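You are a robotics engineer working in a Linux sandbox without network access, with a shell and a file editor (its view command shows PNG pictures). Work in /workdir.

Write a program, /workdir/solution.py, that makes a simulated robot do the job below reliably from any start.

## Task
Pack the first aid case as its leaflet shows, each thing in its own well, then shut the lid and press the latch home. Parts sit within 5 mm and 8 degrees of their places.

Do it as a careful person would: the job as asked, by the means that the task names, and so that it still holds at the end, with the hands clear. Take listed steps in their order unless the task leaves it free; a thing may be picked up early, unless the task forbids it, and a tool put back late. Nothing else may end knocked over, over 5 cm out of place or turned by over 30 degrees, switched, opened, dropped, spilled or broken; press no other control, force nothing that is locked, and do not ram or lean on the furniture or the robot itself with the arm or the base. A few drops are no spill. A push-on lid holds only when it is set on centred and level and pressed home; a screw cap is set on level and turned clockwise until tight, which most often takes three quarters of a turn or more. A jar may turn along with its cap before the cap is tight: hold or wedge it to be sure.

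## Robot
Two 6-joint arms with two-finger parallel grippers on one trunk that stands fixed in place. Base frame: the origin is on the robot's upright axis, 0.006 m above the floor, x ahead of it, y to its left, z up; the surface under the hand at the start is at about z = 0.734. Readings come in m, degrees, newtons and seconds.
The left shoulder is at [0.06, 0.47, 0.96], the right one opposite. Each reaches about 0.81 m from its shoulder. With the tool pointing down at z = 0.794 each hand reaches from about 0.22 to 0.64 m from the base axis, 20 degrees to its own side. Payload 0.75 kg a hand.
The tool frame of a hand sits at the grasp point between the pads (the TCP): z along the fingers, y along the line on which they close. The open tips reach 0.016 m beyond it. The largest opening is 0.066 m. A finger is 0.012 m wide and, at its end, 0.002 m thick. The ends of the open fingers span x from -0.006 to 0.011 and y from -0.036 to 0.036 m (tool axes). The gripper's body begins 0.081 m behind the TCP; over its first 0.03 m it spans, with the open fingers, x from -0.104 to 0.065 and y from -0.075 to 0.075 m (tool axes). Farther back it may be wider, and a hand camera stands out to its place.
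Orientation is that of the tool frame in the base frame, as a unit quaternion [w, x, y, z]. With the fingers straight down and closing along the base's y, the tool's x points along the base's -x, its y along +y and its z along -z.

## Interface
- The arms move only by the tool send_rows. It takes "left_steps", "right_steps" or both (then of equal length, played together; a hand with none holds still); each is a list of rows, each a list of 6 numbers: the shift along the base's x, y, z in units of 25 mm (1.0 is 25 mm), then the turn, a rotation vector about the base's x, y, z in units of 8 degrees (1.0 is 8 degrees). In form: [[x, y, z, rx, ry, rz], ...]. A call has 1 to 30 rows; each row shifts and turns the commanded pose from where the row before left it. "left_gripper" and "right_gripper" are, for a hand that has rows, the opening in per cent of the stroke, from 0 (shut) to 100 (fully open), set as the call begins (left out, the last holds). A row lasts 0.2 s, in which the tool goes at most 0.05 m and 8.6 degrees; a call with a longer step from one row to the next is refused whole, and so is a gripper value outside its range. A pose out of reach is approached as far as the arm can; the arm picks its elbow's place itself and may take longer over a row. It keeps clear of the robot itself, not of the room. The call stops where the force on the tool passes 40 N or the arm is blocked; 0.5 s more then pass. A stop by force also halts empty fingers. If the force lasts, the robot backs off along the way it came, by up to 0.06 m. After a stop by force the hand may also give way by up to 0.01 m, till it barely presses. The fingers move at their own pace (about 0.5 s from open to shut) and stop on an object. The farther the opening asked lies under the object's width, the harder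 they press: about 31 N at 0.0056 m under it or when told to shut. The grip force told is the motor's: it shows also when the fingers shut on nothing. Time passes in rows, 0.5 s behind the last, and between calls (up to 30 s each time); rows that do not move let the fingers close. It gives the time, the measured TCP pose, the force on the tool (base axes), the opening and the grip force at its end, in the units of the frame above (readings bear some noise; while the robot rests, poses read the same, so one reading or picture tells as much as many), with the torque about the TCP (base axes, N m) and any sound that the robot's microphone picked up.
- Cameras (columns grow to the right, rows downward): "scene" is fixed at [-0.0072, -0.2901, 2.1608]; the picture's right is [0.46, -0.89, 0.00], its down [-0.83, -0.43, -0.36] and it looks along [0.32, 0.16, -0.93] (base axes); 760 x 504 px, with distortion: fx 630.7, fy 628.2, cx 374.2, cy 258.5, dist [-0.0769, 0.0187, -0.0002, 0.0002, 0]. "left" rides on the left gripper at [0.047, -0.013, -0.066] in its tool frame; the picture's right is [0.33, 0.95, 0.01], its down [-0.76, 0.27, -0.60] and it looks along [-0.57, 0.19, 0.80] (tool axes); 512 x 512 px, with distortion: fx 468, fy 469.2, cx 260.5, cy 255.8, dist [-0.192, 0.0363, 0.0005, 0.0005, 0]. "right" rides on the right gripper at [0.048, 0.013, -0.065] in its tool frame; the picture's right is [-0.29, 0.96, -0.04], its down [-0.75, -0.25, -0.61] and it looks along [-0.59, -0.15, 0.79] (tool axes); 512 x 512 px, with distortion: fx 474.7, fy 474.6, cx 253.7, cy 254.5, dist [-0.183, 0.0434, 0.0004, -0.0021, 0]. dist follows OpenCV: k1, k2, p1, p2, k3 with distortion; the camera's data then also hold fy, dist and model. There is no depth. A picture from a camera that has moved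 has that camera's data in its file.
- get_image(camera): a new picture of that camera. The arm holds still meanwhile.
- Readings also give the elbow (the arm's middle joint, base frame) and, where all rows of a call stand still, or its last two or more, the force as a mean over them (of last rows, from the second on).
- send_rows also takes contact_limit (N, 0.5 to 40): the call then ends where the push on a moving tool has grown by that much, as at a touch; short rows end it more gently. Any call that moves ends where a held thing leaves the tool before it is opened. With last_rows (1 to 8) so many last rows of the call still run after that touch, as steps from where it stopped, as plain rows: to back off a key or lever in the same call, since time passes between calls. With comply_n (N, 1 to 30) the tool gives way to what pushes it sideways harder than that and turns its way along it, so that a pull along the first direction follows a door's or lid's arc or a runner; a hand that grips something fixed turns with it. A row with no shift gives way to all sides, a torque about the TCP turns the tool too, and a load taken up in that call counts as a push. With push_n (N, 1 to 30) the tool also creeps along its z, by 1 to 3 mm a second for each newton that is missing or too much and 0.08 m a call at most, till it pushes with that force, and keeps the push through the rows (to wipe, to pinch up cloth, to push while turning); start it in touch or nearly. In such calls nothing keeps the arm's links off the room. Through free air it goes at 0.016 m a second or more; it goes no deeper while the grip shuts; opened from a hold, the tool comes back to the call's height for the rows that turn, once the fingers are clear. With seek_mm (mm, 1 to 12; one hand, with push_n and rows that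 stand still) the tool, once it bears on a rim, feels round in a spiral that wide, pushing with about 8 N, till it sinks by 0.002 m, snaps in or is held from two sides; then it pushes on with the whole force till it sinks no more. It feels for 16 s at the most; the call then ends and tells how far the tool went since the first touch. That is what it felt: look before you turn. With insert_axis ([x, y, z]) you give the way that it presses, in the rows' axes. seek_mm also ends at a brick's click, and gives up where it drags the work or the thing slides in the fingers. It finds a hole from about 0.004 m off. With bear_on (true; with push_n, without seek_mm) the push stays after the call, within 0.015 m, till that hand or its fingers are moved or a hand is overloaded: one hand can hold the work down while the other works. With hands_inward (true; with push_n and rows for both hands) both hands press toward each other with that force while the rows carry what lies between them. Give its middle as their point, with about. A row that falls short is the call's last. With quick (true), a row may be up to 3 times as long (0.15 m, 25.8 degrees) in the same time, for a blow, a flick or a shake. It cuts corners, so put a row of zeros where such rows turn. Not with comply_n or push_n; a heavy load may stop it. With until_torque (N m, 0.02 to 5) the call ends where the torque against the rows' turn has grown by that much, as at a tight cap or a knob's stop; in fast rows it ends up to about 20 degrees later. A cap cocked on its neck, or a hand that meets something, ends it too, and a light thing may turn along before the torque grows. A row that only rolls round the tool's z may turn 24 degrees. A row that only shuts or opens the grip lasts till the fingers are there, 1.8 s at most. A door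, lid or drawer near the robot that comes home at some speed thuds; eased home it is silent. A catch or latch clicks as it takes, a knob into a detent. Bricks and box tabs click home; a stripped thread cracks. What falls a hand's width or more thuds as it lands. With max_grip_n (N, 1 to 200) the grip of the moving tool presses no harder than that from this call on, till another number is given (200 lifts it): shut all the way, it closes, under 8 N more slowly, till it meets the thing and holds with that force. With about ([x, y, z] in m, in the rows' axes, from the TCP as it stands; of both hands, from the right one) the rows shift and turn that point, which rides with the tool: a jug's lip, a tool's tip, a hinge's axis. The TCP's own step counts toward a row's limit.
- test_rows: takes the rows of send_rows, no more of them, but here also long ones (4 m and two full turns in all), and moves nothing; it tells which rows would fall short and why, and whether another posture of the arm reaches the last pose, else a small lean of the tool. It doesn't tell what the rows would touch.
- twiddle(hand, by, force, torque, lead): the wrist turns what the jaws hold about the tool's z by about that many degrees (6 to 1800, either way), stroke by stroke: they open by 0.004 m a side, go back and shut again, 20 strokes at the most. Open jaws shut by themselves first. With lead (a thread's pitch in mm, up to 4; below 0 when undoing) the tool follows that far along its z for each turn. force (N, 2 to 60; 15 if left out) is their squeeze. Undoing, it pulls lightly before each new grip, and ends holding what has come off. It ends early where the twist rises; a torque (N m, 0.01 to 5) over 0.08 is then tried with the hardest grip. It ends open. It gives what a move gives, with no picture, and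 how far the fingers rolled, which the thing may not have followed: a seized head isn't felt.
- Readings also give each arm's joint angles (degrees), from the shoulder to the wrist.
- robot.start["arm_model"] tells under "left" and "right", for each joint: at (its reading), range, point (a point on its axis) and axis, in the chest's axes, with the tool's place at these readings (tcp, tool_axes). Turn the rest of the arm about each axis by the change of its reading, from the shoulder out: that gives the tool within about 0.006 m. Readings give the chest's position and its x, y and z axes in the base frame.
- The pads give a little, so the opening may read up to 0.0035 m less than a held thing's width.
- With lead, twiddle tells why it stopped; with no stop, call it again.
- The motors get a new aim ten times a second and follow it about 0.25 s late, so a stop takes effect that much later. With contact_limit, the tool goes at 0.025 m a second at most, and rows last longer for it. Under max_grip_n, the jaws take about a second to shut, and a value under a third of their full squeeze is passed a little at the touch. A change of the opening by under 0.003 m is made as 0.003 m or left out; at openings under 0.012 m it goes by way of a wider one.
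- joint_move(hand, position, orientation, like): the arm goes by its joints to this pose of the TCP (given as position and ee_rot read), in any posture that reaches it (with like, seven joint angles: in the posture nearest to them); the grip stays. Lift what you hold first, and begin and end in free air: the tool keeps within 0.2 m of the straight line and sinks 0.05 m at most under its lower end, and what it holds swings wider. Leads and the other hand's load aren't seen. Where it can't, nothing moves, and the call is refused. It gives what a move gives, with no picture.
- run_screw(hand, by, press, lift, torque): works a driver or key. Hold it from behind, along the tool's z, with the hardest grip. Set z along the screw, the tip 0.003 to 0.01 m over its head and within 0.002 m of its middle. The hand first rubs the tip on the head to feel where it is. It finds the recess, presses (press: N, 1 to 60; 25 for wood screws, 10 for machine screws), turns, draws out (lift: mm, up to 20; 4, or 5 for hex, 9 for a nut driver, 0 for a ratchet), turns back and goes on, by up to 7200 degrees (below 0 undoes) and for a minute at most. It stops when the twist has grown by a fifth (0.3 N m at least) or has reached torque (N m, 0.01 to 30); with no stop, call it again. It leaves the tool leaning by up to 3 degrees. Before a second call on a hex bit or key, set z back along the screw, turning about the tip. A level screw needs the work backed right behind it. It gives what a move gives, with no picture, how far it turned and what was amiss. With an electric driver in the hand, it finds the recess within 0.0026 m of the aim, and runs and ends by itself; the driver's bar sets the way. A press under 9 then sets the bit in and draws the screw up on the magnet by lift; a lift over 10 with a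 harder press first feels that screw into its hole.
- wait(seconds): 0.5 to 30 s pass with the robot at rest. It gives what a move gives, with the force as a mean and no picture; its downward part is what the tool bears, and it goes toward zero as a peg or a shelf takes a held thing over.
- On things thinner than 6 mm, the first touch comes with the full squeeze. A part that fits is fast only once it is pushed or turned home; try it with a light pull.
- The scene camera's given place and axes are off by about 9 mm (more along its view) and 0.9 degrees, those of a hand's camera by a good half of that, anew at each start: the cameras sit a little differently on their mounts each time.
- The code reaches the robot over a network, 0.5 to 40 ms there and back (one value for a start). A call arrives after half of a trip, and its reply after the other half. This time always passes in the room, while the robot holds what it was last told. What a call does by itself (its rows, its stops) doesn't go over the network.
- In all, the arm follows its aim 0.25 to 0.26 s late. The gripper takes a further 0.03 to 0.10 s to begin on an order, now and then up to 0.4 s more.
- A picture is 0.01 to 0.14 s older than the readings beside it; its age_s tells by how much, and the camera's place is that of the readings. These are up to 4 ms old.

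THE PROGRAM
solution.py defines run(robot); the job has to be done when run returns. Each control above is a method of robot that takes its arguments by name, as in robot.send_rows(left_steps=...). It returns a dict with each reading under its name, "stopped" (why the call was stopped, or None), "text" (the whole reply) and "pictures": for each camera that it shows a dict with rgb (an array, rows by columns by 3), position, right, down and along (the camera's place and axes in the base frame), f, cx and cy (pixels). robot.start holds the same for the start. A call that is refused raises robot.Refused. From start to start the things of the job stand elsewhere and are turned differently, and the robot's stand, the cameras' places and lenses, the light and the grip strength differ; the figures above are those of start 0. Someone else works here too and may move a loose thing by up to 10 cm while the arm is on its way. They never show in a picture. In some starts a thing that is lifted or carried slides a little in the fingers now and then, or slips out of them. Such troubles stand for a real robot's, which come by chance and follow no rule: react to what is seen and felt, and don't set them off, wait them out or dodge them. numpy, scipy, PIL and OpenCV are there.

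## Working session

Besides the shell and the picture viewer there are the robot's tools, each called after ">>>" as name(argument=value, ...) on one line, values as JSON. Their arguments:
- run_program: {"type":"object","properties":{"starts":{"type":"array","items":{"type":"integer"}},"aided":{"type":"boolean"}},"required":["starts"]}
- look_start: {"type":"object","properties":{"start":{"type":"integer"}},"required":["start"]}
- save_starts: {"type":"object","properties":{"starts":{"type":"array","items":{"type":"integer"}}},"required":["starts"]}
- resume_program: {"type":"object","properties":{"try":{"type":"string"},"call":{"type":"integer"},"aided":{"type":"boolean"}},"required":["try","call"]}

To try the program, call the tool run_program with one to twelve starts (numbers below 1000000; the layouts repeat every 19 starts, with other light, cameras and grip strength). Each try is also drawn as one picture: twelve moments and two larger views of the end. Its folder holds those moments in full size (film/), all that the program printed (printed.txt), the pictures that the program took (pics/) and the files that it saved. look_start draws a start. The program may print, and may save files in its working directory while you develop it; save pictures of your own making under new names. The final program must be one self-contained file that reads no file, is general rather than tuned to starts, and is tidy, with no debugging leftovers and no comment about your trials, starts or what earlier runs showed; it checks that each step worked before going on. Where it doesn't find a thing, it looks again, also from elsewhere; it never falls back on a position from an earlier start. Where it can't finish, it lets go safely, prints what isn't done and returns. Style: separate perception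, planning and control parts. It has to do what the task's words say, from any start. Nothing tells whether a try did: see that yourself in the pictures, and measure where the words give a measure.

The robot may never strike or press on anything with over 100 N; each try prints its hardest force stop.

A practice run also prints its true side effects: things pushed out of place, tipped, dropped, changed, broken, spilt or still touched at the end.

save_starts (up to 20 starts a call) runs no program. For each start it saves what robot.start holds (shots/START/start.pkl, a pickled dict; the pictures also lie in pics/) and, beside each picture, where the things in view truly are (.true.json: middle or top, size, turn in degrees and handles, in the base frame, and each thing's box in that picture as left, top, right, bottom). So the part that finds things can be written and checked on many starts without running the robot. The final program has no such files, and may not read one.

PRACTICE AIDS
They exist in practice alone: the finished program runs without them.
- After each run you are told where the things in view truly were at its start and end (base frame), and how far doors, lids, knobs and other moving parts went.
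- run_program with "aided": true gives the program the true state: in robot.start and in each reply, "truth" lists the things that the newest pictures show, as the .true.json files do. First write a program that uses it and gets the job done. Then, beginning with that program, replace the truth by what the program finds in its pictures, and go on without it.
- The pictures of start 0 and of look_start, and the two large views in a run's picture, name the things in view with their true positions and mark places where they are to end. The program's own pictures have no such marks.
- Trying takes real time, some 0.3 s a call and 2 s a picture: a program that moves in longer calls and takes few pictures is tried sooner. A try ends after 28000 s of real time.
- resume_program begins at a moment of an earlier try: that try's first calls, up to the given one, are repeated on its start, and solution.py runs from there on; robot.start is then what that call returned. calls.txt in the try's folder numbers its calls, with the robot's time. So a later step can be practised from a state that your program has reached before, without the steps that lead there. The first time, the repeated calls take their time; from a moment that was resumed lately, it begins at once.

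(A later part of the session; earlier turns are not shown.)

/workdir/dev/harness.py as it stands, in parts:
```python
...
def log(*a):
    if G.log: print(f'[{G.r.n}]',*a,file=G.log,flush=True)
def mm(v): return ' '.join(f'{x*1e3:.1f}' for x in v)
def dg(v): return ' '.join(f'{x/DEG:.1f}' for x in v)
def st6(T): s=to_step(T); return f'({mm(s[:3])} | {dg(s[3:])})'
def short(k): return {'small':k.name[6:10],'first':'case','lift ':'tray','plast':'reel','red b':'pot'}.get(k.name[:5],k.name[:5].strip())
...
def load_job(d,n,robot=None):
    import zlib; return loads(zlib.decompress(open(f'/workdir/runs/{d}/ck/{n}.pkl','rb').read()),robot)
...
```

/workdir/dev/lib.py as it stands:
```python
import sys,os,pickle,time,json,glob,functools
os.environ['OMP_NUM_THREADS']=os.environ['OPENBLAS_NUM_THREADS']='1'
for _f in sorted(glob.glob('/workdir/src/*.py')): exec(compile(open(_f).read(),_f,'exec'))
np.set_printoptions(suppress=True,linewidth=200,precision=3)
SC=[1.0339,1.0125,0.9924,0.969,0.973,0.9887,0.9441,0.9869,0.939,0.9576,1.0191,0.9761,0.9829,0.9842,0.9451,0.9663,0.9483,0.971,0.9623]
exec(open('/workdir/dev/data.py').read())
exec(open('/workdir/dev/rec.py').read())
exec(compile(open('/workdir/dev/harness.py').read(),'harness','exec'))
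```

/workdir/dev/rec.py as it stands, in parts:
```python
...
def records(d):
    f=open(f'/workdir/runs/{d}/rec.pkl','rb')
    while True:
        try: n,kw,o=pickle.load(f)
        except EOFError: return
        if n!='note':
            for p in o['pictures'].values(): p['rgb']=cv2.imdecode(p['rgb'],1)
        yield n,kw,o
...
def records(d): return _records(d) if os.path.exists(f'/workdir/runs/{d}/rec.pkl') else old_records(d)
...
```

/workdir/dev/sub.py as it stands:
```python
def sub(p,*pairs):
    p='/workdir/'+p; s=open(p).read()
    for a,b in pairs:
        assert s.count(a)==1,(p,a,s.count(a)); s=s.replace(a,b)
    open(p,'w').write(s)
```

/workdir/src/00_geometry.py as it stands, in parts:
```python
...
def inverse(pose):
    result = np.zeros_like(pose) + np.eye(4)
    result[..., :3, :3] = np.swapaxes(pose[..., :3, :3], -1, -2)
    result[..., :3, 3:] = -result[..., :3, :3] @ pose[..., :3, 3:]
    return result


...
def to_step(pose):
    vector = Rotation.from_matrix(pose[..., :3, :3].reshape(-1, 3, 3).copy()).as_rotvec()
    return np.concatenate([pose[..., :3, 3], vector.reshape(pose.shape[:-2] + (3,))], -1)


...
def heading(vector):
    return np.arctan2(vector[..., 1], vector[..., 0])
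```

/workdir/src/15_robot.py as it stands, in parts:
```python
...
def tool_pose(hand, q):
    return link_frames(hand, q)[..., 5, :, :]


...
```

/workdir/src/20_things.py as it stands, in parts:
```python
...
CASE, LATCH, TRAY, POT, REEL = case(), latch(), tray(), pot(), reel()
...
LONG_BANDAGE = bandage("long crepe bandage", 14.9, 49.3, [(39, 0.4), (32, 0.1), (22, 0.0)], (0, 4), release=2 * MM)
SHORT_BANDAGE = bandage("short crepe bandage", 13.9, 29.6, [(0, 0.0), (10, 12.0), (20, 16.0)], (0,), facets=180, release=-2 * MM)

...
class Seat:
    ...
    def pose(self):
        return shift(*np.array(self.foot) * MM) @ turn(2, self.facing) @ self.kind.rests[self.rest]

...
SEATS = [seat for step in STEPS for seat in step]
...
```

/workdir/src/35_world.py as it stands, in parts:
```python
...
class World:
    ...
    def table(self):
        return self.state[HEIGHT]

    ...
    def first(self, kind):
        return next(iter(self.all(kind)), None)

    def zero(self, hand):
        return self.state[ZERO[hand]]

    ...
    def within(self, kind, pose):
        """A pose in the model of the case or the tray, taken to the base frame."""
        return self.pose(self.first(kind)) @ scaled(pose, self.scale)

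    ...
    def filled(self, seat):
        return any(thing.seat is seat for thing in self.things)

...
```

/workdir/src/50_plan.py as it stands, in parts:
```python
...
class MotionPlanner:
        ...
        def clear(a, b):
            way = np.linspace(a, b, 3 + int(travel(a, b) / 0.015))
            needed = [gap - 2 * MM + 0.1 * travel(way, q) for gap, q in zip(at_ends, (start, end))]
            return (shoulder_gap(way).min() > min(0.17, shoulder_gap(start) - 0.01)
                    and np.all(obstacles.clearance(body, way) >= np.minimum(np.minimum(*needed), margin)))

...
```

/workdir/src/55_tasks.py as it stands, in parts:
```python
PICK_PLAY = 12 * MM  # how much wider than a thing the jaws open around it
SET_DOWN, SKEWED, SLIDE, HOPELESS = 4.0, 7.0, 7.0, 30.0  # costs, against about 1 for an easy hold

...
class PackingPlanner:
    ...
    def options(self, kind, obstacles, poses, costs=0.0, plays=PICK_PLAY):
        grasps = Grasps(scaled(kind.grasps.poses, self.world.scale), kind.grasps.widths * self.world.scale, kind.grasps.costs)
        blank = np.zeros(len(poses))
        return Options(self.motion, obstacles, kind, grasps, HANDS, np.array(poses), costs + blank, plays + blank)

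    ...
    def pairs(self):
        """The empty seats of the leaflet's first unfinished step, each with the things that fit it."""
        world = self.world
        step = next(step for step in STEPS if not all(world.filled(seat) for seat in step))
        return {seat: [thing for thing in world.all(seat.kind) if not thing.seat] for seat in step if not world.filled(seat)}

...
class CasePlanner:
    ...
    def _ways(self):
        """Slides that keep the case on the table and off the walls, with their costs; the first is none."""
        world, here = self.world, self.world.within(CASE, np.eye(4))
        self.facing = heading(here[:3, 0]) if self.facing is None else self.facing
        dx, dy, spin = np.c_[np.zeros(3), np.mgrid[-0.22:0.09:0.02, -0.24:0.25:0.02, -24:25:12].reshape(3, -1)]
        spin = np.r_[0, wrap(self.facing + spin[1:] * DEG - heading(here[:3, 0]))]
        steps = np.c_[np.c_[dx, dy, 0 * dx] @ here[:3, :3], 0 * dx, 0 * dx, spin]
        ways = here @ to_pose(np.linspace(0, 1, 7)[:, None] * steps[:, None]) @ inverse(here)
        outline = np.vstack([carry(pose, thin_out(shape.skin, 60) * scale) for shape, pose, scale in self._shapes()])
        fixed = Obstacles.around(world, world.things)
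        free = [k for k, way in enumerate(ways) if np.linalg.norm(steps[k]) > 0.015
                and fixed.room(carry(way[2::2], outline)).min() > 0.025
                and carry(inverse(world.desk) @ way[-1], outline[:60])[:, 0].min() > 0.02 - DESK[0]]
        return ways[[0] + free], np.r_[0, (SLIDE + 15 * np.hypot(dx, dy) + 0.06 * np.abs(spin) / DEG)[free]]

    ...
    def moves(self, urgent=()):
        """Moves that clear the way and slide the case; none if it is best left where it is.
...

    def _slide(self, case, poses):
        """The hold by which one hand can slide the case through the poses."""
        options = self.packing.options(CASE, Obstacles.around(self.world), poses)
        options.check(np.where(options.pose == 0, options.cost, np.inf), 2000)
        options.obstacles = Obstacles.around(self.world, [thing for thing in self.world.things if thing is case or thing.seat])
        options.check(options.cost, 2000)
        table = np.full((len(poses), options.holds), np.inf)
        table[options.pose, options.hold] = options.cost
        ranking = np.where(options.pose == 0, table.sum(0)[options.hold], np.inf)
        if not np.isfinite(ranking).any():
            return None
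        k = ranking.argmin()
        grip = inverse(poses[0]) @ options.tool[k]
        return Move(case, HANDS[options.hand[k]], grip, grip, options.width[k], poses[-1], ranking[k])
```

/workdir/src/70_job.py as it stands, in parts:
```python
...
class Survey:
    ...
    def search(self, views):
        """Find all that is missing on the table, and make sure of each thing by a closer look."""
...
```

View /workdir/runs/043_start199/film.png

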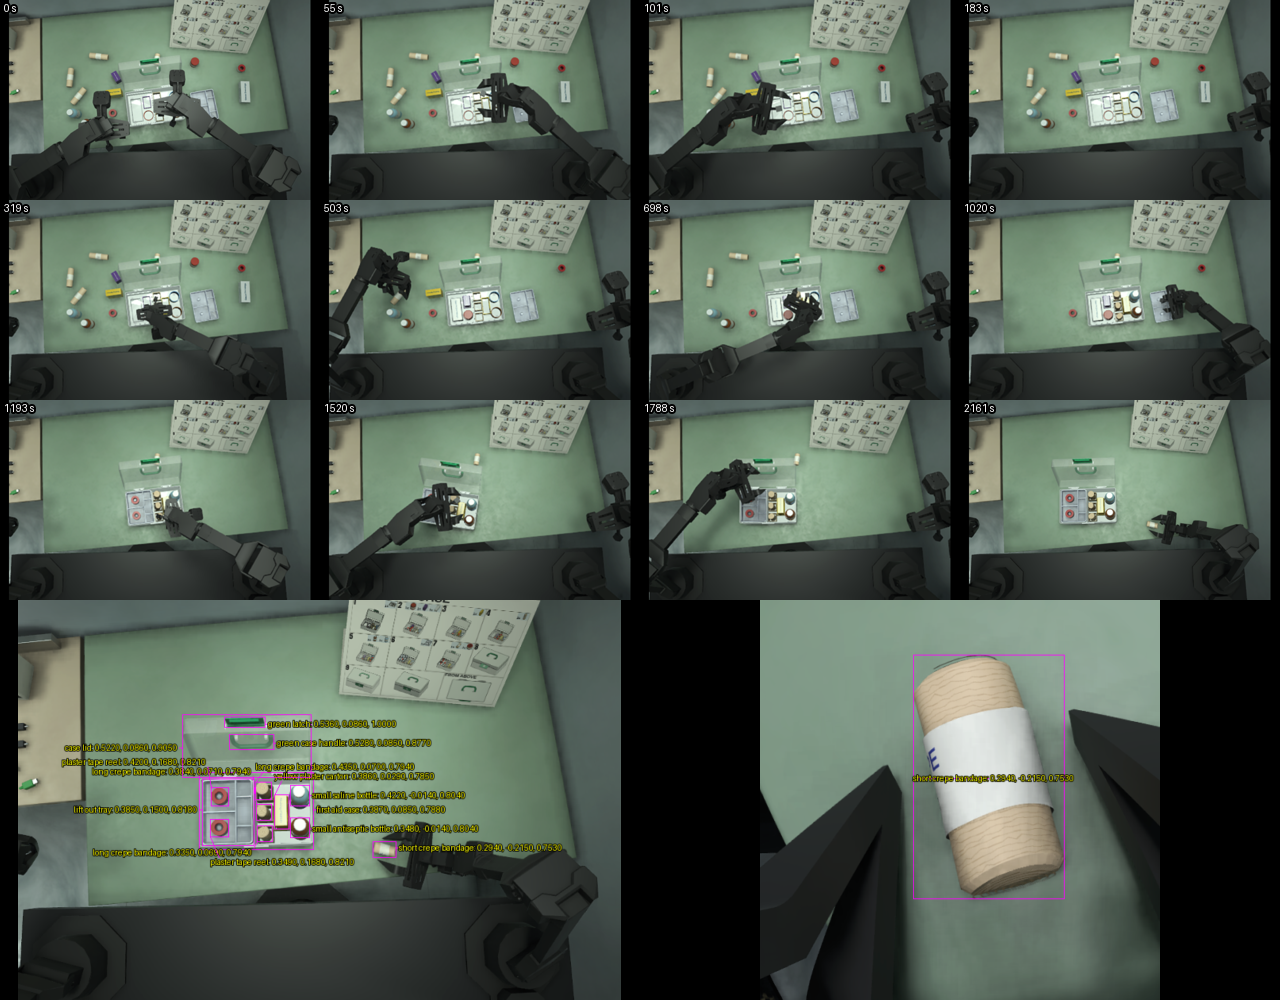

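```bash
cd /workdir && awk -F'[][]' '$2>=495 && $2<=565' runs/043_start199/log.txt | grep -E "grip|slide_case|settle|   case|MOVE" | cut -c1-130 | head -50; echo; awk -F'[][]' '$2>=752' runs/043_start199/log.txt | grep -E "grip|settle|stopped|SETBACK|MOVE" | cut -c1-130 | head -40
```

```text
[495] MOVE case r spot c5 grip (59.8 -76.4 87.1 | 0.0 180.0 0.0) cpu 186
[498] PIC r slide_case seize
[498]    case sc 0.66 col 0.93 sh 0.39 n 600 sur 0.7
[499]  grip r 26.3 -> 26.0 0.1 
[502] PIC r slide_case seize
[502]    case sc 0.78 col 0.99 sh 0.08 n 144 sur 1.6
[503]  move r settle by 0.1 1.1 -24.4 miss -0.1 -0.7 0.1 | -0.1 0.1 -0.0 F [1. 2. 5.] w 0.026  
[504]  grip r 0.0 -> 2.7 22.2 
[506]  move r slide_case by -2.7 126.3 -1.0 miss 4.6 -4.6 1.2 | -0.7 -0.0 -2.8 F [-12. -26.   1.] w 0.0092  
[507]  grip r 14.3 -> 14.8 1.2 
[508]  move r slide_case by -0.2 0.2 25.0 miss 0.9 1.4 2.6 | 0.1 -0.2 -0.1 F [ 0. -0. -6.] w 0.0144  
[510]  grip r 66.0 -> 65.9 0.2 
[512]    case sc 0.03 col 0.35 sh 0.31 n 487 sur 1.5
[514]    case sc 0.03 col 0.50 sh 0.27 n 539 sur 2.2
[518]    case sc 0.09 col 0.28 sh 0.39 n 488 sur 1.7
[518]    case sc 0.07 col 0.22 sh 0.41 n 531 sur 1.9
[518]    case sc 0.03 col 0.20 sh 0.32 n 445 sur 1.8
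[518]    case sc 0.02 col 0.32 sh 0.36 n 478 sur 0.9
[518]    case sc 0.02 col 0.25 sh 0.26 n 487 sur 0.4
[518]    case sc 0.08 col 0.38 sh 0.24 n 374 sur 2.2
[518]    case sc 0.07 col 0.23 sh 0.31 n 496 sur 0.6
[518]    case sc 0.02 col 0.35 sh 0.34 n 531 sur 0.4
[518]    case sc 0.02 col 0.32 sh 0.36 n 582 sur 0.7
[518]    case sc 0.02 col 0.32 sh 0.37 n 555 sur 1.3
[518]    case sc 0.06 col 0.42 sh 0.40 n 600 sur 1.2
[518]    case sc 0.06 col 0.34 sh 0.33 n 565 sur 1.1
[518]    case sc 0.06 col 0.23 sh 0.42 n 600 sur 2.3
[518]    case sc 0.01 col 0.53 sh 0.34 n 600 sur 0.8
[518]    case sc 0.01 col 0.45 sh 0.41 n 600 sur 0.5
[518]    case sc 0.12 col 0.47 sh 0.50 n 600 sur 2.9
[518]    case sc 0.13 col 0.46 sh 0.50 n 600 sur 3.0
[518]    case sc 0.02 col 0.55 sh 0.37 n 600 sur 0.6
[518]    case sc 0.01 col 0.36 sh 0.45 n 600 sur 1.7
[518]    case sc 0.01 col 0.31 sh 0.31 n 590 sur 1.2
[518]    case sc 0.14 col 0.47 sh 0.51 n 600 sur 2.9
[518]    case sc 0.14 col 0.50 sh 0.48 n 600 sur 3.0
[518]    case sc 0.01 col 0.26 sh 0.24 n 483 sur 1.1
[518]    case sc 0.03 col 0.62 sh 0.29 n 473 sur 1.3
[518]    case sc 0.02 col 0.37 sh 0.24 n 485 sur 0.6
[518]    case sc 0.16 col 0.49 sh 0.23 n 362 sur 1.3
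[518]    case sc 0.18 col 0.52 sh 0.22 n 380 sur 1.9
[518]    case sc 0.02 col 0.25 sh 0.50 n 600 sur 1.4
[518]    case sc 0.02 col 0.23 sh 0.35 n 433 sur 1.1
[518]    case sc 0.03 col 0.29 sh 0.31 n 352 sur 2.1
[518]    case sc 0.09 col 0.48 sh 0.37 n 537 sur 2.9
[518]    case sc 0.07 col 0.35 sh 0.26 n 452 sur 1.7
[518]    case sc 0.02 col 0.37 sh 0.34 n 600 sur 1.2
[518]    case sc 0.02 col 0.26 sh 0.35 n 570 sur 0.9
[518]    case sc 0.03 col 0.52 sh 0.42 n 600 sur 1.6
[518]    case sc 0.06 col 0.18 sh 0.47 n 600 sur 2.8

[752] MOVE short r seat c29 grip (-5.4 -1.3 -2.8 | -24.1 36.9 -8.2) cpu 700
[757]  grip r 66.0 -> 65.9 0.1 
[762]  move r settle by -8.8 -1.6 -20.7 miss 0.2 1.2 1.9 | 0.1 -0.2 0.0 F [2. 3. 4.] w 0.0659  
[763]  move r settle by -0.2 -1.2 -1.9 miss 0.0 0.8 0.3 | 0.4 -0.2 -0.2 F [-0.  2.  5.] w 0.0658  
[764]  grip r 13.3 -> 63.7 1.8 
[764] DONE short r seat c29 [169.4 236.9 -66.1 / 9.8] TRUE short 165,239,-65/12! Setback('the grip on the short crepe bandage fail
[764] SETBACK the grip on the short crepe bandage failed ['carry_out', 'pick', 'seize']
[765]  grip r 66.0 -> 65.8 0.0 
[766] MOVE short r seat c30 grip (-5.4 -1.3 -2.8 | -24.1 36.9 -8.2) cpu 701
[770]  grip r 66.0 -> 65.8 0.1 
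[775]  move r settle by -10.1 -2.1 -23.6 miss 0.4 0.7 0.8 | -0.2 0.2 -0.2 F [2. 2. 3.] w 0.0658  
[776]  grip r 13.3 -> 19.0 2.0 
[777]  move r withdraw by 29.0 -29.0 28.7 miss -13.8 12.8 -13.0 | -0.2 -0.3 -0.2 F [-1. -2.  2.] w 0.0127 stopped in row 6 (right 
[777] DONE short r seat c30 [181.0 250.6 -50.4 / 15.5] TRUE short 165,239,-65/12! Setback('stopped in row 6 (right hand): the held
[777] SETBACK stopped in row 6 (right hand): the held thing left the tool; the commanded pose is now the measured one ['carry_out'
[785] SETBACK the short crepe bandage sits badly in the fingers ['place']
[797]  grip r 35.6 -> 35.7 0.0 
[800]  grip r 66.0 -> 65.7 0.1 
[804] SETBACK the short crepe bandage is not where it should be ['verify']
[816] MOVE short r seat c18 grip (-2.4 0.0 5.8 | 0.0 135.0 -0.0) cpu 708
[819]  grip r 50.6 -> 49.8 0.0 
[823]  move r settle by 1.1 0.1 -25.0 miss 1.2 -1.2 1.0 | 0.2 -0.1 -0.3 F [-6. -8. 13.] w 0.0498  
[824]  move r settle by -1.2 1.2 -1.0 miss 1.5 -1.1 0.8 | 0.3 0.2 -0.7 F [ -5. -15.  15.] w 0.0498  
[825]  move r settle by -1.5 1.1 -0.8 miss 1.4 -0.9 1.1 | 0.3 -0.3 0.0 F [ -3. -15.  20.] w 0.0497  
[826]  move r settle by -1.4 0.9 -1.1 miss 1.3 -0.8 1.1 | 0.3 -0.2 -0.3 F [ -6. -15.  15.] w 0.0496  
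[827]  grip r 13.3 -> 44.7 2.0 
[827] DONE short r seat c18 [327.5 -94.1 -65.6 / 74.7] TRUE short 327,-91,-66/76! Setback('the grip on the short crepe bandage fai
[827] SETBACK the grip on the short crepe bandage failed ['carry_out', 'pick', 'seize']
[828]  grip r 52.7 -> 52.1 0.1 
[829] MOVE short r seat c19 grip (-2.4 0.0 5.8 | 0.0 135.0 0.0) cpu 710
[830]  grip r 66.0 -> 65.7 0.0 
[833]  grip r 50.6 -> 49.8 0.0 
[837]  move r settle by 1.3 -1.4 -24.3 miss -1.3 0.0 1.2 | 0.1 0.3 0.3 F [-10.  -8.  18.] w 0.0503  
[838]  move r settle by 1.3 -0.0 -1.2 miss -1.0 -0.1 1.3 | 0.1 0.1 0.4 F [ -8. -15.  22.] w 0.051  
[839]  grip r 13.3 -> 51.0 1.9 
[839] DONE short r seat c19 [327.3 -94.1 -65.9 / 74.5] TRUE short 327,-91,-66/76! Setback('the grip on the short crepe bandage fai
[839] SETBACK the grip on the short crepe bandage failed ['carry_out', 'pick', 'seize']
```

```bash
cd /workdir && grep -hE "move . slide_case" runs/043_start199/log.txt | awk 'NR%2==1' | cut -c1-130; echo; for d in runs/030_start19? runs/034_start19? runs/043_start20?; do grep -hE "move . slide_case" $d/log.txt | awk 'NR%2==1' | cut -c1-130; done; for d in runs/043_start20?; do grep -B6 -A3 "SETBACK stopped" $d/log.txt | grep -E "grip|move|DONE" | cut -c1-150; done; awk -F'[][]' '$2>=518 && $2<=550' runs/043_start199/log.txt | tail -32 | cut -c1-130 | grep -v PIC | head -24
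```

```text
[88]  move r slide_case by 1.3 0.6 -1.0 miss -0.5 1.8 1.3 | -0.3 -0.1 2.0 F [ -8. -14.   4.] w 0.0043  
[506]  move r slide_case by -2.7 126.3 -1.0 miss 4.6 -4.6 1.2 | -0.7 -0.0 -2.8 F [-12. -26.   1.] w 0.0092  
[528]  move l slide_case by -24.3 18.5 -0.8 miss 2.2 -2.3 0.5 | -0.2 -0.9 -2.0 F [ 12. -18.  -5.] w 0.0057  
[543]  move l slide_case by -6.1 -0.8 -1.0 miss 4.2 0.4 1.1 | -0.1 -0.7 -1.6 F [ 12. -15.  -5.] w 0.0057  
[558]  move l slide_case by -6.0 -0.3 -1.1 miss 4.3 -0.1 1.0 | -0.1 -0.9 -1.7 F [ 12. -14.  -4.] w 0.0057  
[573]  move l slide_case by -5.4 -0.4 -1.0 miss 3.9 0.2 0.8 | -0.2 -0.6 -2.0 F [ 12. -14.  -4.] w 0.0057  
[589]  move l slide_case by -4.6 4.1 -0.9 miss 0.8 -1.2 0.7 | -0.4 -0.7 -2.2 F [  9. -13.  -0.] w 0.0059  
[604]  move l slide_case by -5.3 3.2 -0.9 miss 1.8 -1.2 0.6 | -0.3 -0.6 -2.4 F [ 11. -18.  -4.] w 0.0059  
[624]  move l slide_case by -5.5 -2.2 -0.9 miss 3.7 1.6 0.4 | 0.1 -0.9 -2.2 F [ 6. -4. -3.] w 0.0062  
[639]  move l slide_case by -4.5 3.4 -1.0 miss 1.8 -2.3 0.7 | -0.4 -0.5 -2.2 F [ 12. -18.  -6.] w 0.0057  
[654]  move l slide_case by -5.4 -2.6 -0.9 miss 3.6 2.2 0.9 | 0.1 -0.8 -2.2 F [ 11. -12.  -2.] w 0.0059  
[669]  move l slide_case by 29.8 -10.5 -0.9 miss -8.2 -0.6 0.5 | 0.6 0.5 -2.9 F [-13.  16.   6.] w 0.0064  
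[689]  move l slide_case by 1.5 -2.1 -0.9 miss -2.9 1.0 0.8 | 0.7 -0.2 -2.5 F [ 3. -4.  4.] w 0.0067  
[706]  move l slide_case by 0.7 -1.2 -0.9 miss -1.2 -0.0 0.5 | 0.5 -0.6 -2.3 F [  7. -10.  -5.] w 0.0064  
[726]  move l slide_case by 0.2 -1.2 -0.8 miss -1.7 0.5 0.6 | 0.7 -0.2 -2.7 F [ 6. -8. -1.] w 0.0063  
[746]  move l slide_case by 0.8 -0.9 -0.9 miss -2.2 0.2 0.6 | 0.2 0.1 -2.8 F [ 6. -9.  0.] w 0.0062  

[179]  move l slide_case by -3.0 62.0 -1.0 miss -1.9 -2.6 0.4 | 0.0 0.1 -1.4 F [ 11. -15.  -6.] w 0.0028  
[89]  move r slide_case by -57.5 1.6 -1.0 miss 3.1 -1.3 0.5 | -0.4 0.0 1.2 F [10. 15. -5.] w 0.0029  
[244]  move r slide_case by -42.5 218.9 -1.0 miss -1.8 -4.1 -4.9 | -0.4 0.3 -0.7 F [ -8. -15.  -0.] w 0.0025  
[81]  move l slide_case by -154.5 -25.5 -1.0 miss 6.1 4.2 -0.1 | -0.0 -0.3 1.2 F [10. -9. -5.] w 0.0062  
[97]  move r slide_case by -80.8 -0.4 -1.0 miss 5.0 -3.4 0.7 | -0.5 -0.4 -1.4 F [16.  7. -5.] w 0.0065  
[218]  move r slide_case by -40.1 180.1 -1.0 miss 2.3 -3.0 -4.1 | -0.3 0.4 -1.0 F [ -5. -17.   3.] w 0.0025  
[152]  move r slide_case by -197.5 -14.9 -1.0 miss 5.7 -4.1 0.6 | 0.0 -0.4 -1.0 F [ 8.  8. -5.] w 0.0024  
[101]  move r slide_case by -104.2 24.4 -1.0 miss 6.2 -2.3 0.6 | 0.2 -0.3 -0.3 F [13.  8. -4.] w 0.0065  
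[156]  move r slide_case by -61.3 197.9 -1.0 miss 0.8 -4.9 -3.8 | 0.0 0.7 -0.8 F [-10. -18.   3.] w 0.0025  
[110]  move l slide_case by -121.9 -77.3 -1.0 miss 8.2 4.9 0.0 | 0.3 -0.2 1.1 F [ 16. -12.  -5.] w 0.0027  
[100]  move r slide_case by -81.7 -1.5 -1.0 miss 4.1 -2.2 0.2 | 0.4 -0.4 -0.4 F [13. 12. -5.] w 0.0024  
[142]  move r slide_case by -158.5 20.6 -1.0 miss 8.8 -6.2 -0.5 | 0.0 -0.5 -1.5 F [14. 12. -5.] w 0.007  
[142]  move l slide_case by -124.4 -42.4 -1.0 miss 3.9 3.0 -1.3 | 0.6 0.0 0.3 F [-4. 15.  1.] w 0.0025  
[142]  move r slide_case by -36.6 -78.6 -1.0 miss 0.0 3.2 0.9 | -0.2 -0.3 0.8 F [ 8.  8. -9.] w 0.0026  
[281]  move r slide_case by -61.6 199.7 -1.0 miss 2.4 -3.9 -3.1 | -0.2 0.3 -1.1 F [ -7. -17.  -0.] w 0.0026  
[153]  move l slide_case by -105.2 -97.4 -1.0 miss 7.2 4.5 0.7 | 0.0 -0.1 0.2 F [-7. 16.  5.] w 0.0025  
[110]  move l slide_case by -171.9 -52.2 -1.0 miss 8.4 5.2 2.2 | -0.9 -0.4 1.4 F [-5. 21.  3.] w 0.0056  
[97]  move l seize by 5.0 -1.1 -38.8 miss -0.1 -0.5 2.3 | -0.3 -0.2 0.1 F [-8. 12.  3.] w 0.052  
[98]  move l seize by 10.1 0.5 -19.6 miss 0.0 0.3 1.5 | 0.1 0.1 -0.2 F [-9. 11.  3.] w 0.052  
[100]  move l settle by -0.5 -0.7 -25.4 miss -0.0 0.7 0.5 | 0.2 0.1 -0.1 F [ 0. -1.  4.] w 0.052  
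[101] DONE short l spot c11 Setback('stopped in row 1 (left hand): the held thing left the tool; the commanded pose is now the measured one')
[101] SETBACK stopped in row 1 (left hand): the held thing left the tool; the commanded pose is now the measured one ['carry_out', 'pick', 'seize', 'g
[102]  grip l 36.3 -> 36.2 0.0 
[103]  move l withdraw by -5.9 -5.9 39.1 miss 3.1 -3.3 7.3 | -0.7 -0.3 0.2 F [ 1. -1. -8.] w 0.0362  
[103] MOVE short l spot c11 grip (-6.1 -0.0 2.5 | 0.0 90.0 -0.0) cpu 134
[493]  move l seize by 1.3 -1.6 -20.1 miss 0.2 -0.3 1.5 | 0.0 0.1 -0.1 F [2. 0. 5.] w 0.051  
[495]  move l settle by 0.2 0.4 -26.3 miss -1.2 0.8 -0.9 | 0.1 0.2 0.1 F [ 0. -2.  5.] w 0.051  
[496]  move l settle by 1.2 -0.8 0.9 miss 1.0 -0.1 -0.5 | 0.1 -0.2 0.0 F [ -0.   1. -10.] w 0.051  
[497] DONE short l seat c11 [-266.2 94.0 -66.2 / 47.4] TRUE short -267,94,-66/48! Setback('stopped in row 1 (left hand): the held thing left the tool;
[497] SETBACK stopped in row 1 (left hand): the held thing left the tool; the commanded pose is now the measured one ['carry_out', 'pick', 'seize', 'g
[498]  grip l 43.0 -> 43.3 0.1 
[499]  move l withdraw by -5.9 5.9 39.1 miss -7.4 3.3 -9.6 | 0.5 1.4 0.7 F [ 8. -4. -8.] w 0.0433  
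[499] MOVE short l seat c11 grip (-5.8 0.0 2.4 | 0.0 90.0 -0.0) cpu 169
[568]  move r seize by 4.4 -5.3 -38.2 miss 0.8 0.6 1.3 | 0.3 0.2 0.2 F [11. -5. -4.] w 0.051  
[569]  move r seize by -0.8 -0.6 -21.3 miss 0.0 0.1 0.3 | 0.0 0.0 0.1 F [ 3. -1.  5.] w 0.051  
[571]  move r settle by 0.7 -0.3 -25.0 miss -0.5 0.3 -0.4 | 0.0 0.2 -0.2 F [-6.  3.  6.] w 0.051  
[572] DONE short r seat c10 [600.1 115.7 -66.9 / 17.0] TRUE short 600,113,-66/19! Setback('stopped in row 1 (right hand): the held thing left the tool
[572] SETBACK stopped in row 1 (right hand): the held thing left the tool; the commanded pose is now the measured one ['carry_out', 'pick', 'seize', '
[573]  grip r 35.3 -> 35.4 0.0 
[574]  move r withdraw by 7.4 -7.4 48.9 miss -1.5 0.7 2.9 | -0.1 -0.2 0.6 F [-1.  1. -8.] w 0.0354  
[574] MOVE short r seat c10 grip (-5.9 0.0 2.5 | -0.0 90.0 0.0) cpu 238
[571]  move r seize by 9.4 -9.2 -51.8 miss -1.8 -0.4 -0.4 | 0.1 -0.0 -0.3 F [-21.  -4.   1.] w 0.0499  
[572]  move r seize by 1.8 0.4 -19.6 miss -1.1 -0.7 0.9 | -0.2 0.4 -0.1 F [-20.  -2.   3.] w 0.0499  
[574]  move r settle by 1.1 1.0 -25.8 miss 0.8 0.4 0.4 | -0.1 -0.2 0.2 F [3. 0. 3.] w 0.0499  
[575] DONE short r seat c13 [7.6 373.1 -62.0 / 13.7] TRUE short 9,372,-64/15! Setback('stopped in row 1 (right hand): the held thing left the tool; th
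[575] SETBACK stopped in row 1 (right hand): the held thing left the tool; the commanded pose is now the measured one ['carry_out', 'pick', 'seize', '
[576]  grip r 34.2 -> 34.7 0.0 
[577]  move r withdraw by -5.9 5.9 39.1 miss 4.1 -0.6 7.2 | 0.0 -0.7 -0.1 F [14.  1. -6.] w 0.0347  
[577] MOVE short r seat c13 grip (-5.7 -0.0 2.4 | -0.0 90.0 0.0) cpu 189
[526]  move l settle by 0.4 3.9 -27.1 miss -0.4 0.5 1.8 | -0.1 -0.1 0.0 F [ 2. -3.  4.] w 0.0267  
[527]  grip l 0.0 -> 2.7 22.1 
[528]  move l slide_case by -24.3 18.5 -0.8 miss 2.2 -2.3 0.5 | -0.2 -0.9 -2.0 F [ 12. -18.  -5.] w 0.0057  
[529]  grip l 14.3 -> 14.6 0.1 
[530]  move l slide_case by -0.3 -2.0 24.9 miss -0.8 0.5 -2.9 | 0.1 0.2 0.0 F [-2.  1. -7.] w 0.0146  
[531]  move l withdraw by 0.0 -0.0 20.0 miss 0.1 0.2 -1.9 | 0.0 -0.0 0.0 F [-0.  1. -8.] w 0.0146  
[532]  grip l 66.0 -> 65.9 0.1 
[534]    tray sc 0.63 col 0.88 sh 0.80 n 600 sur 3.5
[534]    case sc 0.61 col 0.91 sh 0.38 n 600 sur 4.7
[534] DONE case l spot c4 ''
[534] MOVE case l spot c4 grip (54.1 -76.5 86.6 | -179.3 0.0 -15.7) cpu 269
[536]    tray sc 0.66 col 0.98 sh 0.86 n 600 sur 0.5
[536]    case sc 0.63 col 0.90 sh 0.38 n 600 sur 4.0
[537]  grip l 26.3 -> 26.0 0.1 
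[538]  move l seize by -74.6 -45.6 -193.0 miss -0.2 -1.1 -0.5 | -0.1 -0.2 -0.4 F [-7. 12. -1.] w 0.026  
[539]  move l seize by 0.2 1.1 -19.5 miss 0.4 -0.7 1.3 | -0.2 -0.2 -0.1 F [ 1. -2.  4.] w 0.026  
[540]    tray sc 0.68 col 0.71 sh 0.10 n 72 sur 0.8
[541]  move l settle by 0.3 2.6 -26.0 miss -0.6 0.4 -0.3 | 0.0 -0.1 0.2 F [ 2. -1.  4.] w 0.026  
[542]  grip l 0.0 -> 2.7 22.5 
[543]  move l slide_case by -6.1 -0.8 -1.0 miss 4.2 0.4 1.1 | -0.1 -0.7 -1.6 F [ 12. -15.  -5.] w 0.0057  
[544]  grip l 14.3 -> 14.6 0.0 
[545]  move l slide_case by -0.2 -2.2 24.9 miss 0.3 0.7 -1.1 | 0.0 0.1 0.1 F [ 0.  1. -8.] w 0.0146  
[546]  move l withdraw by 0.0 -0.0 20.0 miss -1.3 1.0 -0.6 | 0.3 0.1 -0.1 F [-1.  0. -7.] w 0.0146  
[547]  grip l 66.0 -> 65.9 0.1 
```

```bash
cd /workdir && cat > /tmp/a.py <<'E'
exec(open('/workdir/dev/lib.py').read())
import re
out=[]
for d in sorted(glob.glob('/workdir/runs/03[04]_*')+glob.glob('/workdir/runs/043_*')):
    L=open(d+'/log.txt').read().split('\n'); d=d.split('/')[-1]
    grips=[(np.array(l.split('(')[1].split('|')[0].split(),float)*MM,sum('DONE' in x and 'seat' in x and x.endswith("''") for x in L[:i])) for i,l in enumerate(L) if 'MOVE case' in l]
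    ws=[float(l.split(' w ')[1].split()[0]) for l in L if re.search('move . slide_case',l)]
    fs=[o for n,kw,o in records(d) if n=='note' and kw=='follow' and o['who']=='slide_case']
    fs=[(o,w) for o,w in zip(fs,ws) if w<.012]
    for (g,packed),(o,w) in zip(grips,fs):
        A,B=tool_pose(o['h'],o['q0']),tool_pose(o['h'],o['got'])
        n=int([l for l in L if 'MOVE case' in l][len([x for x in out if x[0]==d])][1:].split(']')[0]); W=load_job(d,n).world; C=W.pose(W.first(CASE))
        A=tool_pose(o['h'],o['q0']+W.zero(o['h']))
        s=to_step(inverse(C)@B@inverse(A)@C); v,om=s[:2],s[5]
        out.append((d,packed,mm(g[:2]),mm(v),dg([om]),*[f'{1e3*(r*r*om-(g[0]*v[1]-(g[1]-cy)*v[0]))/np.sqrt(v@v+r*r*om*om):.0f}' for r,cy in ((.1,0),(.13,0),(.13,.03))],w*1e3))
for o in sorted(out,key=lambda o:(o[1],o[-1])): print(*o,sep=' | ')
E
python3 /tmp/a.py 2>&1 | head -40
```

```text
034_start194 | 0 | -43.8 -77.6 | -144.5 56.6 | -25.0 | 58 | 38 | 65 | 2.4
034_start198 | 0 | -6.0 -4.8 | -63.8 -41.0 | 11.5 | 26 | 43 | 67 | 2.4
030_start192 | 0 | -6.3 -4.4 | -212.2 -58.6 | 23.2 | 21 | 33 | 61 | 2.5
034_start192 | 0 | -6.3 -4.4 | -173.5 -51.5 | -0.8 | 2 | 1 | 30 | 2.5
034_start196 | 0 | -6.0 -4.1 | -198.1 -51.7 | 23.3 | 22 | 35 | 63 | 2.5
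043_start201 | 0 | -6.2 -4.3 | 48.2 -113.1 | 24.5 | 26 | 47 | 36 | 2.5
043_start203 | 0 | -6.2 -5.6 | 97.1 93.2 | 24.1 | 30 | 49 | 29 | 2.5
043_start202 | 0 | -6.3 -4.3 | 76.1 -40.3 | -23.1 | -49 | -73 | -96 | 2.6
034_start197 | 0 | -6.3 -5.1 | 87.5 102.0 | 25.3 | 33 | 52 | 34 | 2.7
030_start190 | 0 | -6.6 -4.5 | 6.4 -55.5 | 22.7 | 52 | 83 | 80 | 2.8
030_start191 | 0 | -6.4 -4.4 | -8.4 -56.4 | -22.9 | -62 | -92 | -88 | 2.9
043_start199 | 0 | -6.1 -4.2 | -1.2 0.1 | -10.1 | -99 | -130 | -128 | 4.3
043_start204 | 0 | 23.7 -75.3 | 123.8 50.6 | 25.4 | -43 | -21 | -46 | 5.6
030_start193 | 0 | 23.5 -76.8 | 101.7 52.3 | 25.1 | -38 | -13 | -37 | 6.2
030_start195 | 0 | 24.1 -78.8 | -43.7 -59.1 | -1.3 | 63 | 61 | 79 | 6.5
034_start195 | 0 | 24.1 -79.0 | -46.5 -56.3 | -24.2 | 10 | -23 | -8 | 6.5
043_start200 | 0 | 15.1 -81.3 | -130.5 8.1 | -13.4 | 61 | 49 | 78 | 7.0
043_start202 | 2 | -6.3 -4.3 | -161.1 -126.1 | 9.1 | 7 | 13 | 36 | 2.6
030_start190 | 9 | -36.6 -82.1 | 30.0 18.6 | 4.4 | -28 | -13 | -38 | 2.8
043_start199 | 12 | 54.1 -76.4 | -29.0 -39.5 | 14.4 | 125 | 146 | 161 | 5.7
043_start199 | 12 | 54.1 -76.5 | -16.3 -16.0 | 13.7 | 136 | 160 | 172 | 5.7
043_start199 | 12 | 54.1 -76.5 | -16.0 -15.2 | 13.6 | 136 | 160 | 172 | 5.7
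043_start199 | 12 | 54.1 -76.5 | -15.5 -15.5 | 13.4 | 136 | 159 | 172 | 5.7
043_start199 | 12 | 54.1 -76.5 | -16.8 -18.3 | 13.8 | 135 | 159 | 171 | 5.7
043_start199 | 12 | 54.1 -76.5 | -18.0 -18.9 | 13.3 | 135 | 158 | 172 | 5.8999999999999995
043_start199 | 12 | 54.1 -76.5 | -16.9 -18.8 | 13.7 | 135 | 158 | 171 | 5.8999999999999995
043_start199 | 12 | 54.1 -76.5 | -16.2 -15.5 | 14.0 | 136 | 160 | 172 | 5.8999999999999995
043_start199 | 12 | 54.1 -76.5 | -16.4 -15.6 | 14.3 | 136 | 160 | 172 | 6.2
043_start199 | 12 | 54.1 -76.5 | -17.7 -18.1 | 15.4 | 136 | 159 | 172 | 6.2
043_start199 | 12 | 54.1 -76.5 | -18.2 -17.9 | 15.5 | 136 | 160 | 172 | 6.3
043_start199 | 12 | 54.1 -76.5 | -20.1 -9.8 | 25.2 | 131 | 155 | 165 | 6.4
043_start199 | 12 | 54.1 -76.5 | -18.5 -18.3 | 16.6 | 136 | 159 | 172 | 6.4
043_start199 | 12 | 54.1 -76.5 | -18.9 -19.4 | 16.4 | 136 | 159 | 172 | 6.7
043_start199 | 12 | 59.8 -76.4 | -131.8 1.6 | 10.1 | 88 | 97 | 126 | 9.2
```

```bash
cd /workdir && cat > /tmp/e.py <<'E'
exec(open('dev/sub.py').read())
sub('src/20_things.py',
("[(0, 0.0), (10, 12.0), (20, 16.0)], (0,), facets=180","[(0, 0.0), (10, 12.0), (20, 16.0)], (3,), facets=180"))
sub('src/55_tasks.py',
('''        free = [k for k, way in enumerate(ways) if np.linalg.norm(steps[k]) > 0.015
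''','''        free = [k for k, way in enumerate(ways) if np.linalg.norm(steps[k]) > 0.015 and self._prying(steps[k], np.zeros(3)) < 1
'''),
('''    def _slide(self, case, poses):''','''    def _prying(self, step, holds):
        """How hard the case's friction twists the jaws at holds in its frame; at 1 they are about to give."""
        lever = CASE_SPAN ** 2 * step[5] - np.cross(holds, step[:3])[..., 2]
        weight = 1 + np.mean([self.world.filled(seat) for seat in SEATS])
        return weight * np.abs(lever) / np.linalg.norm([*step[:2], CASE_SPAN * step[5]]) / 0.095

    def _slide(self, case, poses):'''),
('''        ranking = np.where(options.pose == 0, table.sum(0)[options.hold], np.inf)
''','''        prying = self._prying(to_step(inverse(poses[0]) @ poses[-1]), (inverse(poses[0]) @ options.tool)[:, :3, 3])
        ranking = np.where((options.pose == 0) & (prying < 1.05), table.sum(0)[options.hold] + 2 * prying ** 2, np.inf)
'''),
('''SET_DOWN, SKEWED''','''CASE_SPAN = 0.13  # from the case's middle to where it bears on the table
SET_DOWN, SKEWED'''))
E
python3 /tmp/e.py; cat > dev/t_case.py <<'E'
exec(open('/workdir/dev/lib.py').read())
job=load_job(sys.argv[1],int(sys.argv[2])); w=job.world; P=job.planner; C=job.case_planner; C.wrists={}
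old=C._rehearse; here=w.within(CASE,np.eye(4)); costs=[]
ot=P.towards
def tw(t,s,*a):
    m=ot(t,s,*a); costs.append(f'{short(t.kind)}{m.cost:.0f}' if m else short(t.kind)+'-'); return m
P.towards=tw
def reh(way,bl,urgent,limit):
    costs.clear(); r=old(way,bl,urgent,limit); print(mm((way[-1]@here-here)[:2,3]),dg([heading(way[-1][:3,0])]),[short(b.kind) for b in bl],f'{r[0]:.0f}',[f'{m.cost:.0f}' for m in r[1]],*costs,flush=True); return r
C._rehearse=reh
t0=time.time(); ms=C.moves(P.pairs() if len(sys.argv)>3 else ()); print([(short(m.thing.kind),m.hand,st6(m.grip)) for m in ms],round(time.time()-t0))
E
python3 dev/t_case.py 043_start199 76 > /tmp/o1 2>&1 & python3 dev/t_case.py 043_start199 495 u 2>&1 | head -30; wait; head -30 /tmp/o1
```

```text
-40.0 140.0 0.9 [] 77 ['7'] short22 short22
20.0 -220.0 -23.1 [] 73 ['9'] short19 short19
0.0 180.0 0.9 [] 105 ['8'] short27 short27
60.0 -240.0 -23.1 [] 97 ['9'] short19 short19
-40.0 180.0 0.9 [] 103 ['7'] short27 short27
40.0 180.0 0.9 [] inf []
[('case', 'right', '(126.1 -2.4 84.2 | -127.3 -127.3 -0.0)')] 16
-40.0 -0.0 -12.0 [] 188 ['3'] white6 purpl6 pot4 yello1 long6 long6 long13 sali1 anti0 tray1 short- reel2 reel1
-20.0 -20.0 -0.0 [] 187 ['2'] white6 purpl6 pot4 yello5 long6 long5 long11 sali1 anti1 tray1 short- reel2 reel2
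20.0 -20.0 -12.0 [] 186 ['3'] white7 purpl7 pot4 yello3 long6 long5 long11 sali2 anti1 tray1 short- reel2 reel1
-60.0 120.0 -0.0 ['yello', 'reel'] 193 ['2', '3', '2'] white12 purpl15 pot5 yello1 long10 long9 long13 sali0 anti0 tray3 short19
-40.0 -60.0 -0.0 ['tray'] 200 ['3', '2'] white6 purpl5 pot4 yello5 long5 long9 long13 sali2 anti1 tray1 short-
0.0 0.0 -0.0 [] 193 [] white7 purpl10 pot4 yello4 long6 long5 long11 sali1 anti1 tray1 short- reel2 reel2
[] 65
```

```bash
cd /workdir && for d in runs/043_start20?; do awk '/MOVE short . seat/{f=1} f&&/grip .* ->|DONE|release|witness shift|suppose/{print} /DONE short/{f=0}' $d/log.txt | cut -c1-110 | tail -11 | grep -v "66.0\|shift 0.0 0.0 0.0" | tr '\n' ';'; echo; echo; done; grep -h "DONE.*seat.*''$" runs/043*/log.txt | sed 's/.*TRUE//' | tr -d "'" | sort | awk '{a[$1]=a[$1]" "$2} END{for(k in a) print k,a[k]}'
```

```text
[485]  grip l 52.3 -> 54.0 0.2 ;[491]  grip l 14.1 -> 14.3 0.6 ;[504]  witness shift -0.4 1.0 2.3 | 0.7 -2.4 1.1;[510]  release at 0.4 -0.4 19.9 0.5 tilt 1.9;[511]  grip l 26.3 -> 26.2 0.0 ;[513]  grip l 37.3 -> 37.4 0.0 ;[519]    suppose 1 0.38 5.1 -0.8 2.1 1.3;[519]    suppose 1 0.38 5.1 -0.6 3.3 1.0;[519] DONE short l seat c11 [5.2 -0.9 2.2 / 1.9] TRUE short 1,-1,0/3 '';

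[503]  grip l 51.0 -> 51.0 0.0 ;[509]  grip l 13.5 -> 11.8 1.7 ;[526]  witness shift 1.4 -0.7 -2.0 | 0.4 6.5 4.1;[528]  release at -0.2 0.3 18.2 2.4 tilt 4.6;[529]  grip l 25.0 -> 24.8 0.0 ;[531]  grip l 29.0 -> 28.8 0.0 ;[537]    suppose 1 0.41 -5.7 1.3 -1.0 3.0;[537]    suppose 1 0.41 -5.7 1.2 -2.1 3.0;[537] DONE short l seat c11 [-5.5 1.2 -1.0 / 2.8] TRUE short -1,1,-0/2 '';

[578]  grip r 51.3 -> 52.5 0.0 ;[583]  grip r 13.6 -> 13.9 0.7 ;[599]  witness shift 1.3 -3.3 -0.9 | -0.0 -3.8 2.3;[603]  release at -0.6 1.1 29.0 0.9 tilt 4.5;[604]  grip r 36.3 -> 35.7 0.1 ;[611]    suppose 1 0.34 5.6 1.8 0.5 3.5;[611]    suppose 1 0.38 6.2 1.6 0.8 3.3;[611] DONE short r seat c10 [5.6 1.9 0.8 / 2.9] TRUE short 1,1,-0/3 '';

[505]  grip r 51.2 -> 51.7 0.0 ;[510]  grip r 13.6 -> 13.7 1.2 ;[524]  witness shift -0.6 0.3 -0.3 | -2.2 -0.5 3.8;[527]  release at -1.0 -0.1 18.3 0.2 tilt 3.2;[528]  grip r 25.2 -> 25.4 0.1 ;[530]  grip r 40.2 -> 40.5 0.0 ;[537]    suppose 1 0.36 -1.4 3.7 0.2 2.5;[537]    suppose 1 0.37 -2.4 3.6 3.2 4.0;[537] DONE short r seat c12 [-1.6 3.8 0.4 / 2.6] TRUE short 2,4,1/4! '';

[584] DONE short r seat c13 [5.6 372.5 -62.0 / 13.5] TRUE short 8,372,-64/14! Setback('the short crepe bandage;[600]  grip r 50.2 -> 49.6 0.2 ;[606]  grip r 13.1 -> 13.0 0.5 ;[620]  witness shift -2.0 -0.7 -1.4 | 3.8 -0.8 -0.3;[623]  release at 2.1 0.5 27.4 4.1 tilt 5.6;[624]  grip r 31.2 -> 31.0 0.1 ;[630]    suppose 1 0.40 4.2 -0.8 0.1 0.3;[630]    suppose 1 0.40 4.2 -0.9 0.1 0.3;[630] DONE short r seat c13 [4.1 -1.1 -0.1 / 0.3] TRUE short 3,-2,0/0 '';

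yello  -1,-0,-0/0 -1,0,-1/0 -2,-0,-1/0 -2,-2,-1/0 -2,0,-1/1 0,0,-2/0
purpl  -0,-1,-1/1 -0,0,-0/1 -1,-0,-1/0 -1,-2,-2/0 0,-0,-2/0 1,-2,-2/0
white  -0,-1,-2/0 -1,-0,-1/0 -1,-1,-2/1 0,-1,-2/0 1,-2,-1/0 1,-3,-1/0
anti  -0,-2,-2/0 -0,-2,-2/0 -1,-1,-1/0 -1,-2,-1/0 1,-1,-1/0 1,1,-2/0
short  -1,1,-0/2 1,-1,0/3 1,1,-0/3 2,4,1/4! 3,-2,0/0
pot  -0,-2,-1/0 0,-0,-1/0 0,-1,-1/0 1,-1,-1/0 1,-1,-1/0 1,-1,-1/0
long  -0,-0,-2/0 -0,-1,-2/0 -0,-2,-2/0 -0,0,-2/0 -0,1,-1/0 -0,1,-2/0 -1,-0,-2/0 -1,-1,-2/0 -1,-1,-2/0 -1,1,-2/0 0,-1,-1/0 0,-1,-2/0 0,-1,-2/0 0,0,-1/0 1,-0,-1/0 1,-1,-1/0 1,-2,-2/0 1,-2,-2/0
reel  -0,0,0/0 -0,0,0/0 -0,0,1/0 -0,0,1/0 -0,1,1/0 -1,1,1/0 0,-0,1/0 0,-1,2/0 1,-0,1/0 1,-0,1/0 1,0,2/0 2,0,1/0
sali  -0,-0,-2/0 -1,-3,-1/0 -2,-0,-1/0 -2,-0,-2/0 1,-1,-1/0 1,-1,-2/0
tray  -1,-0,0/0 -1,-1,0/0 -1,-1,0/0 -1,0,1/0 0,-0,0/0 1,-0,-0/0
```

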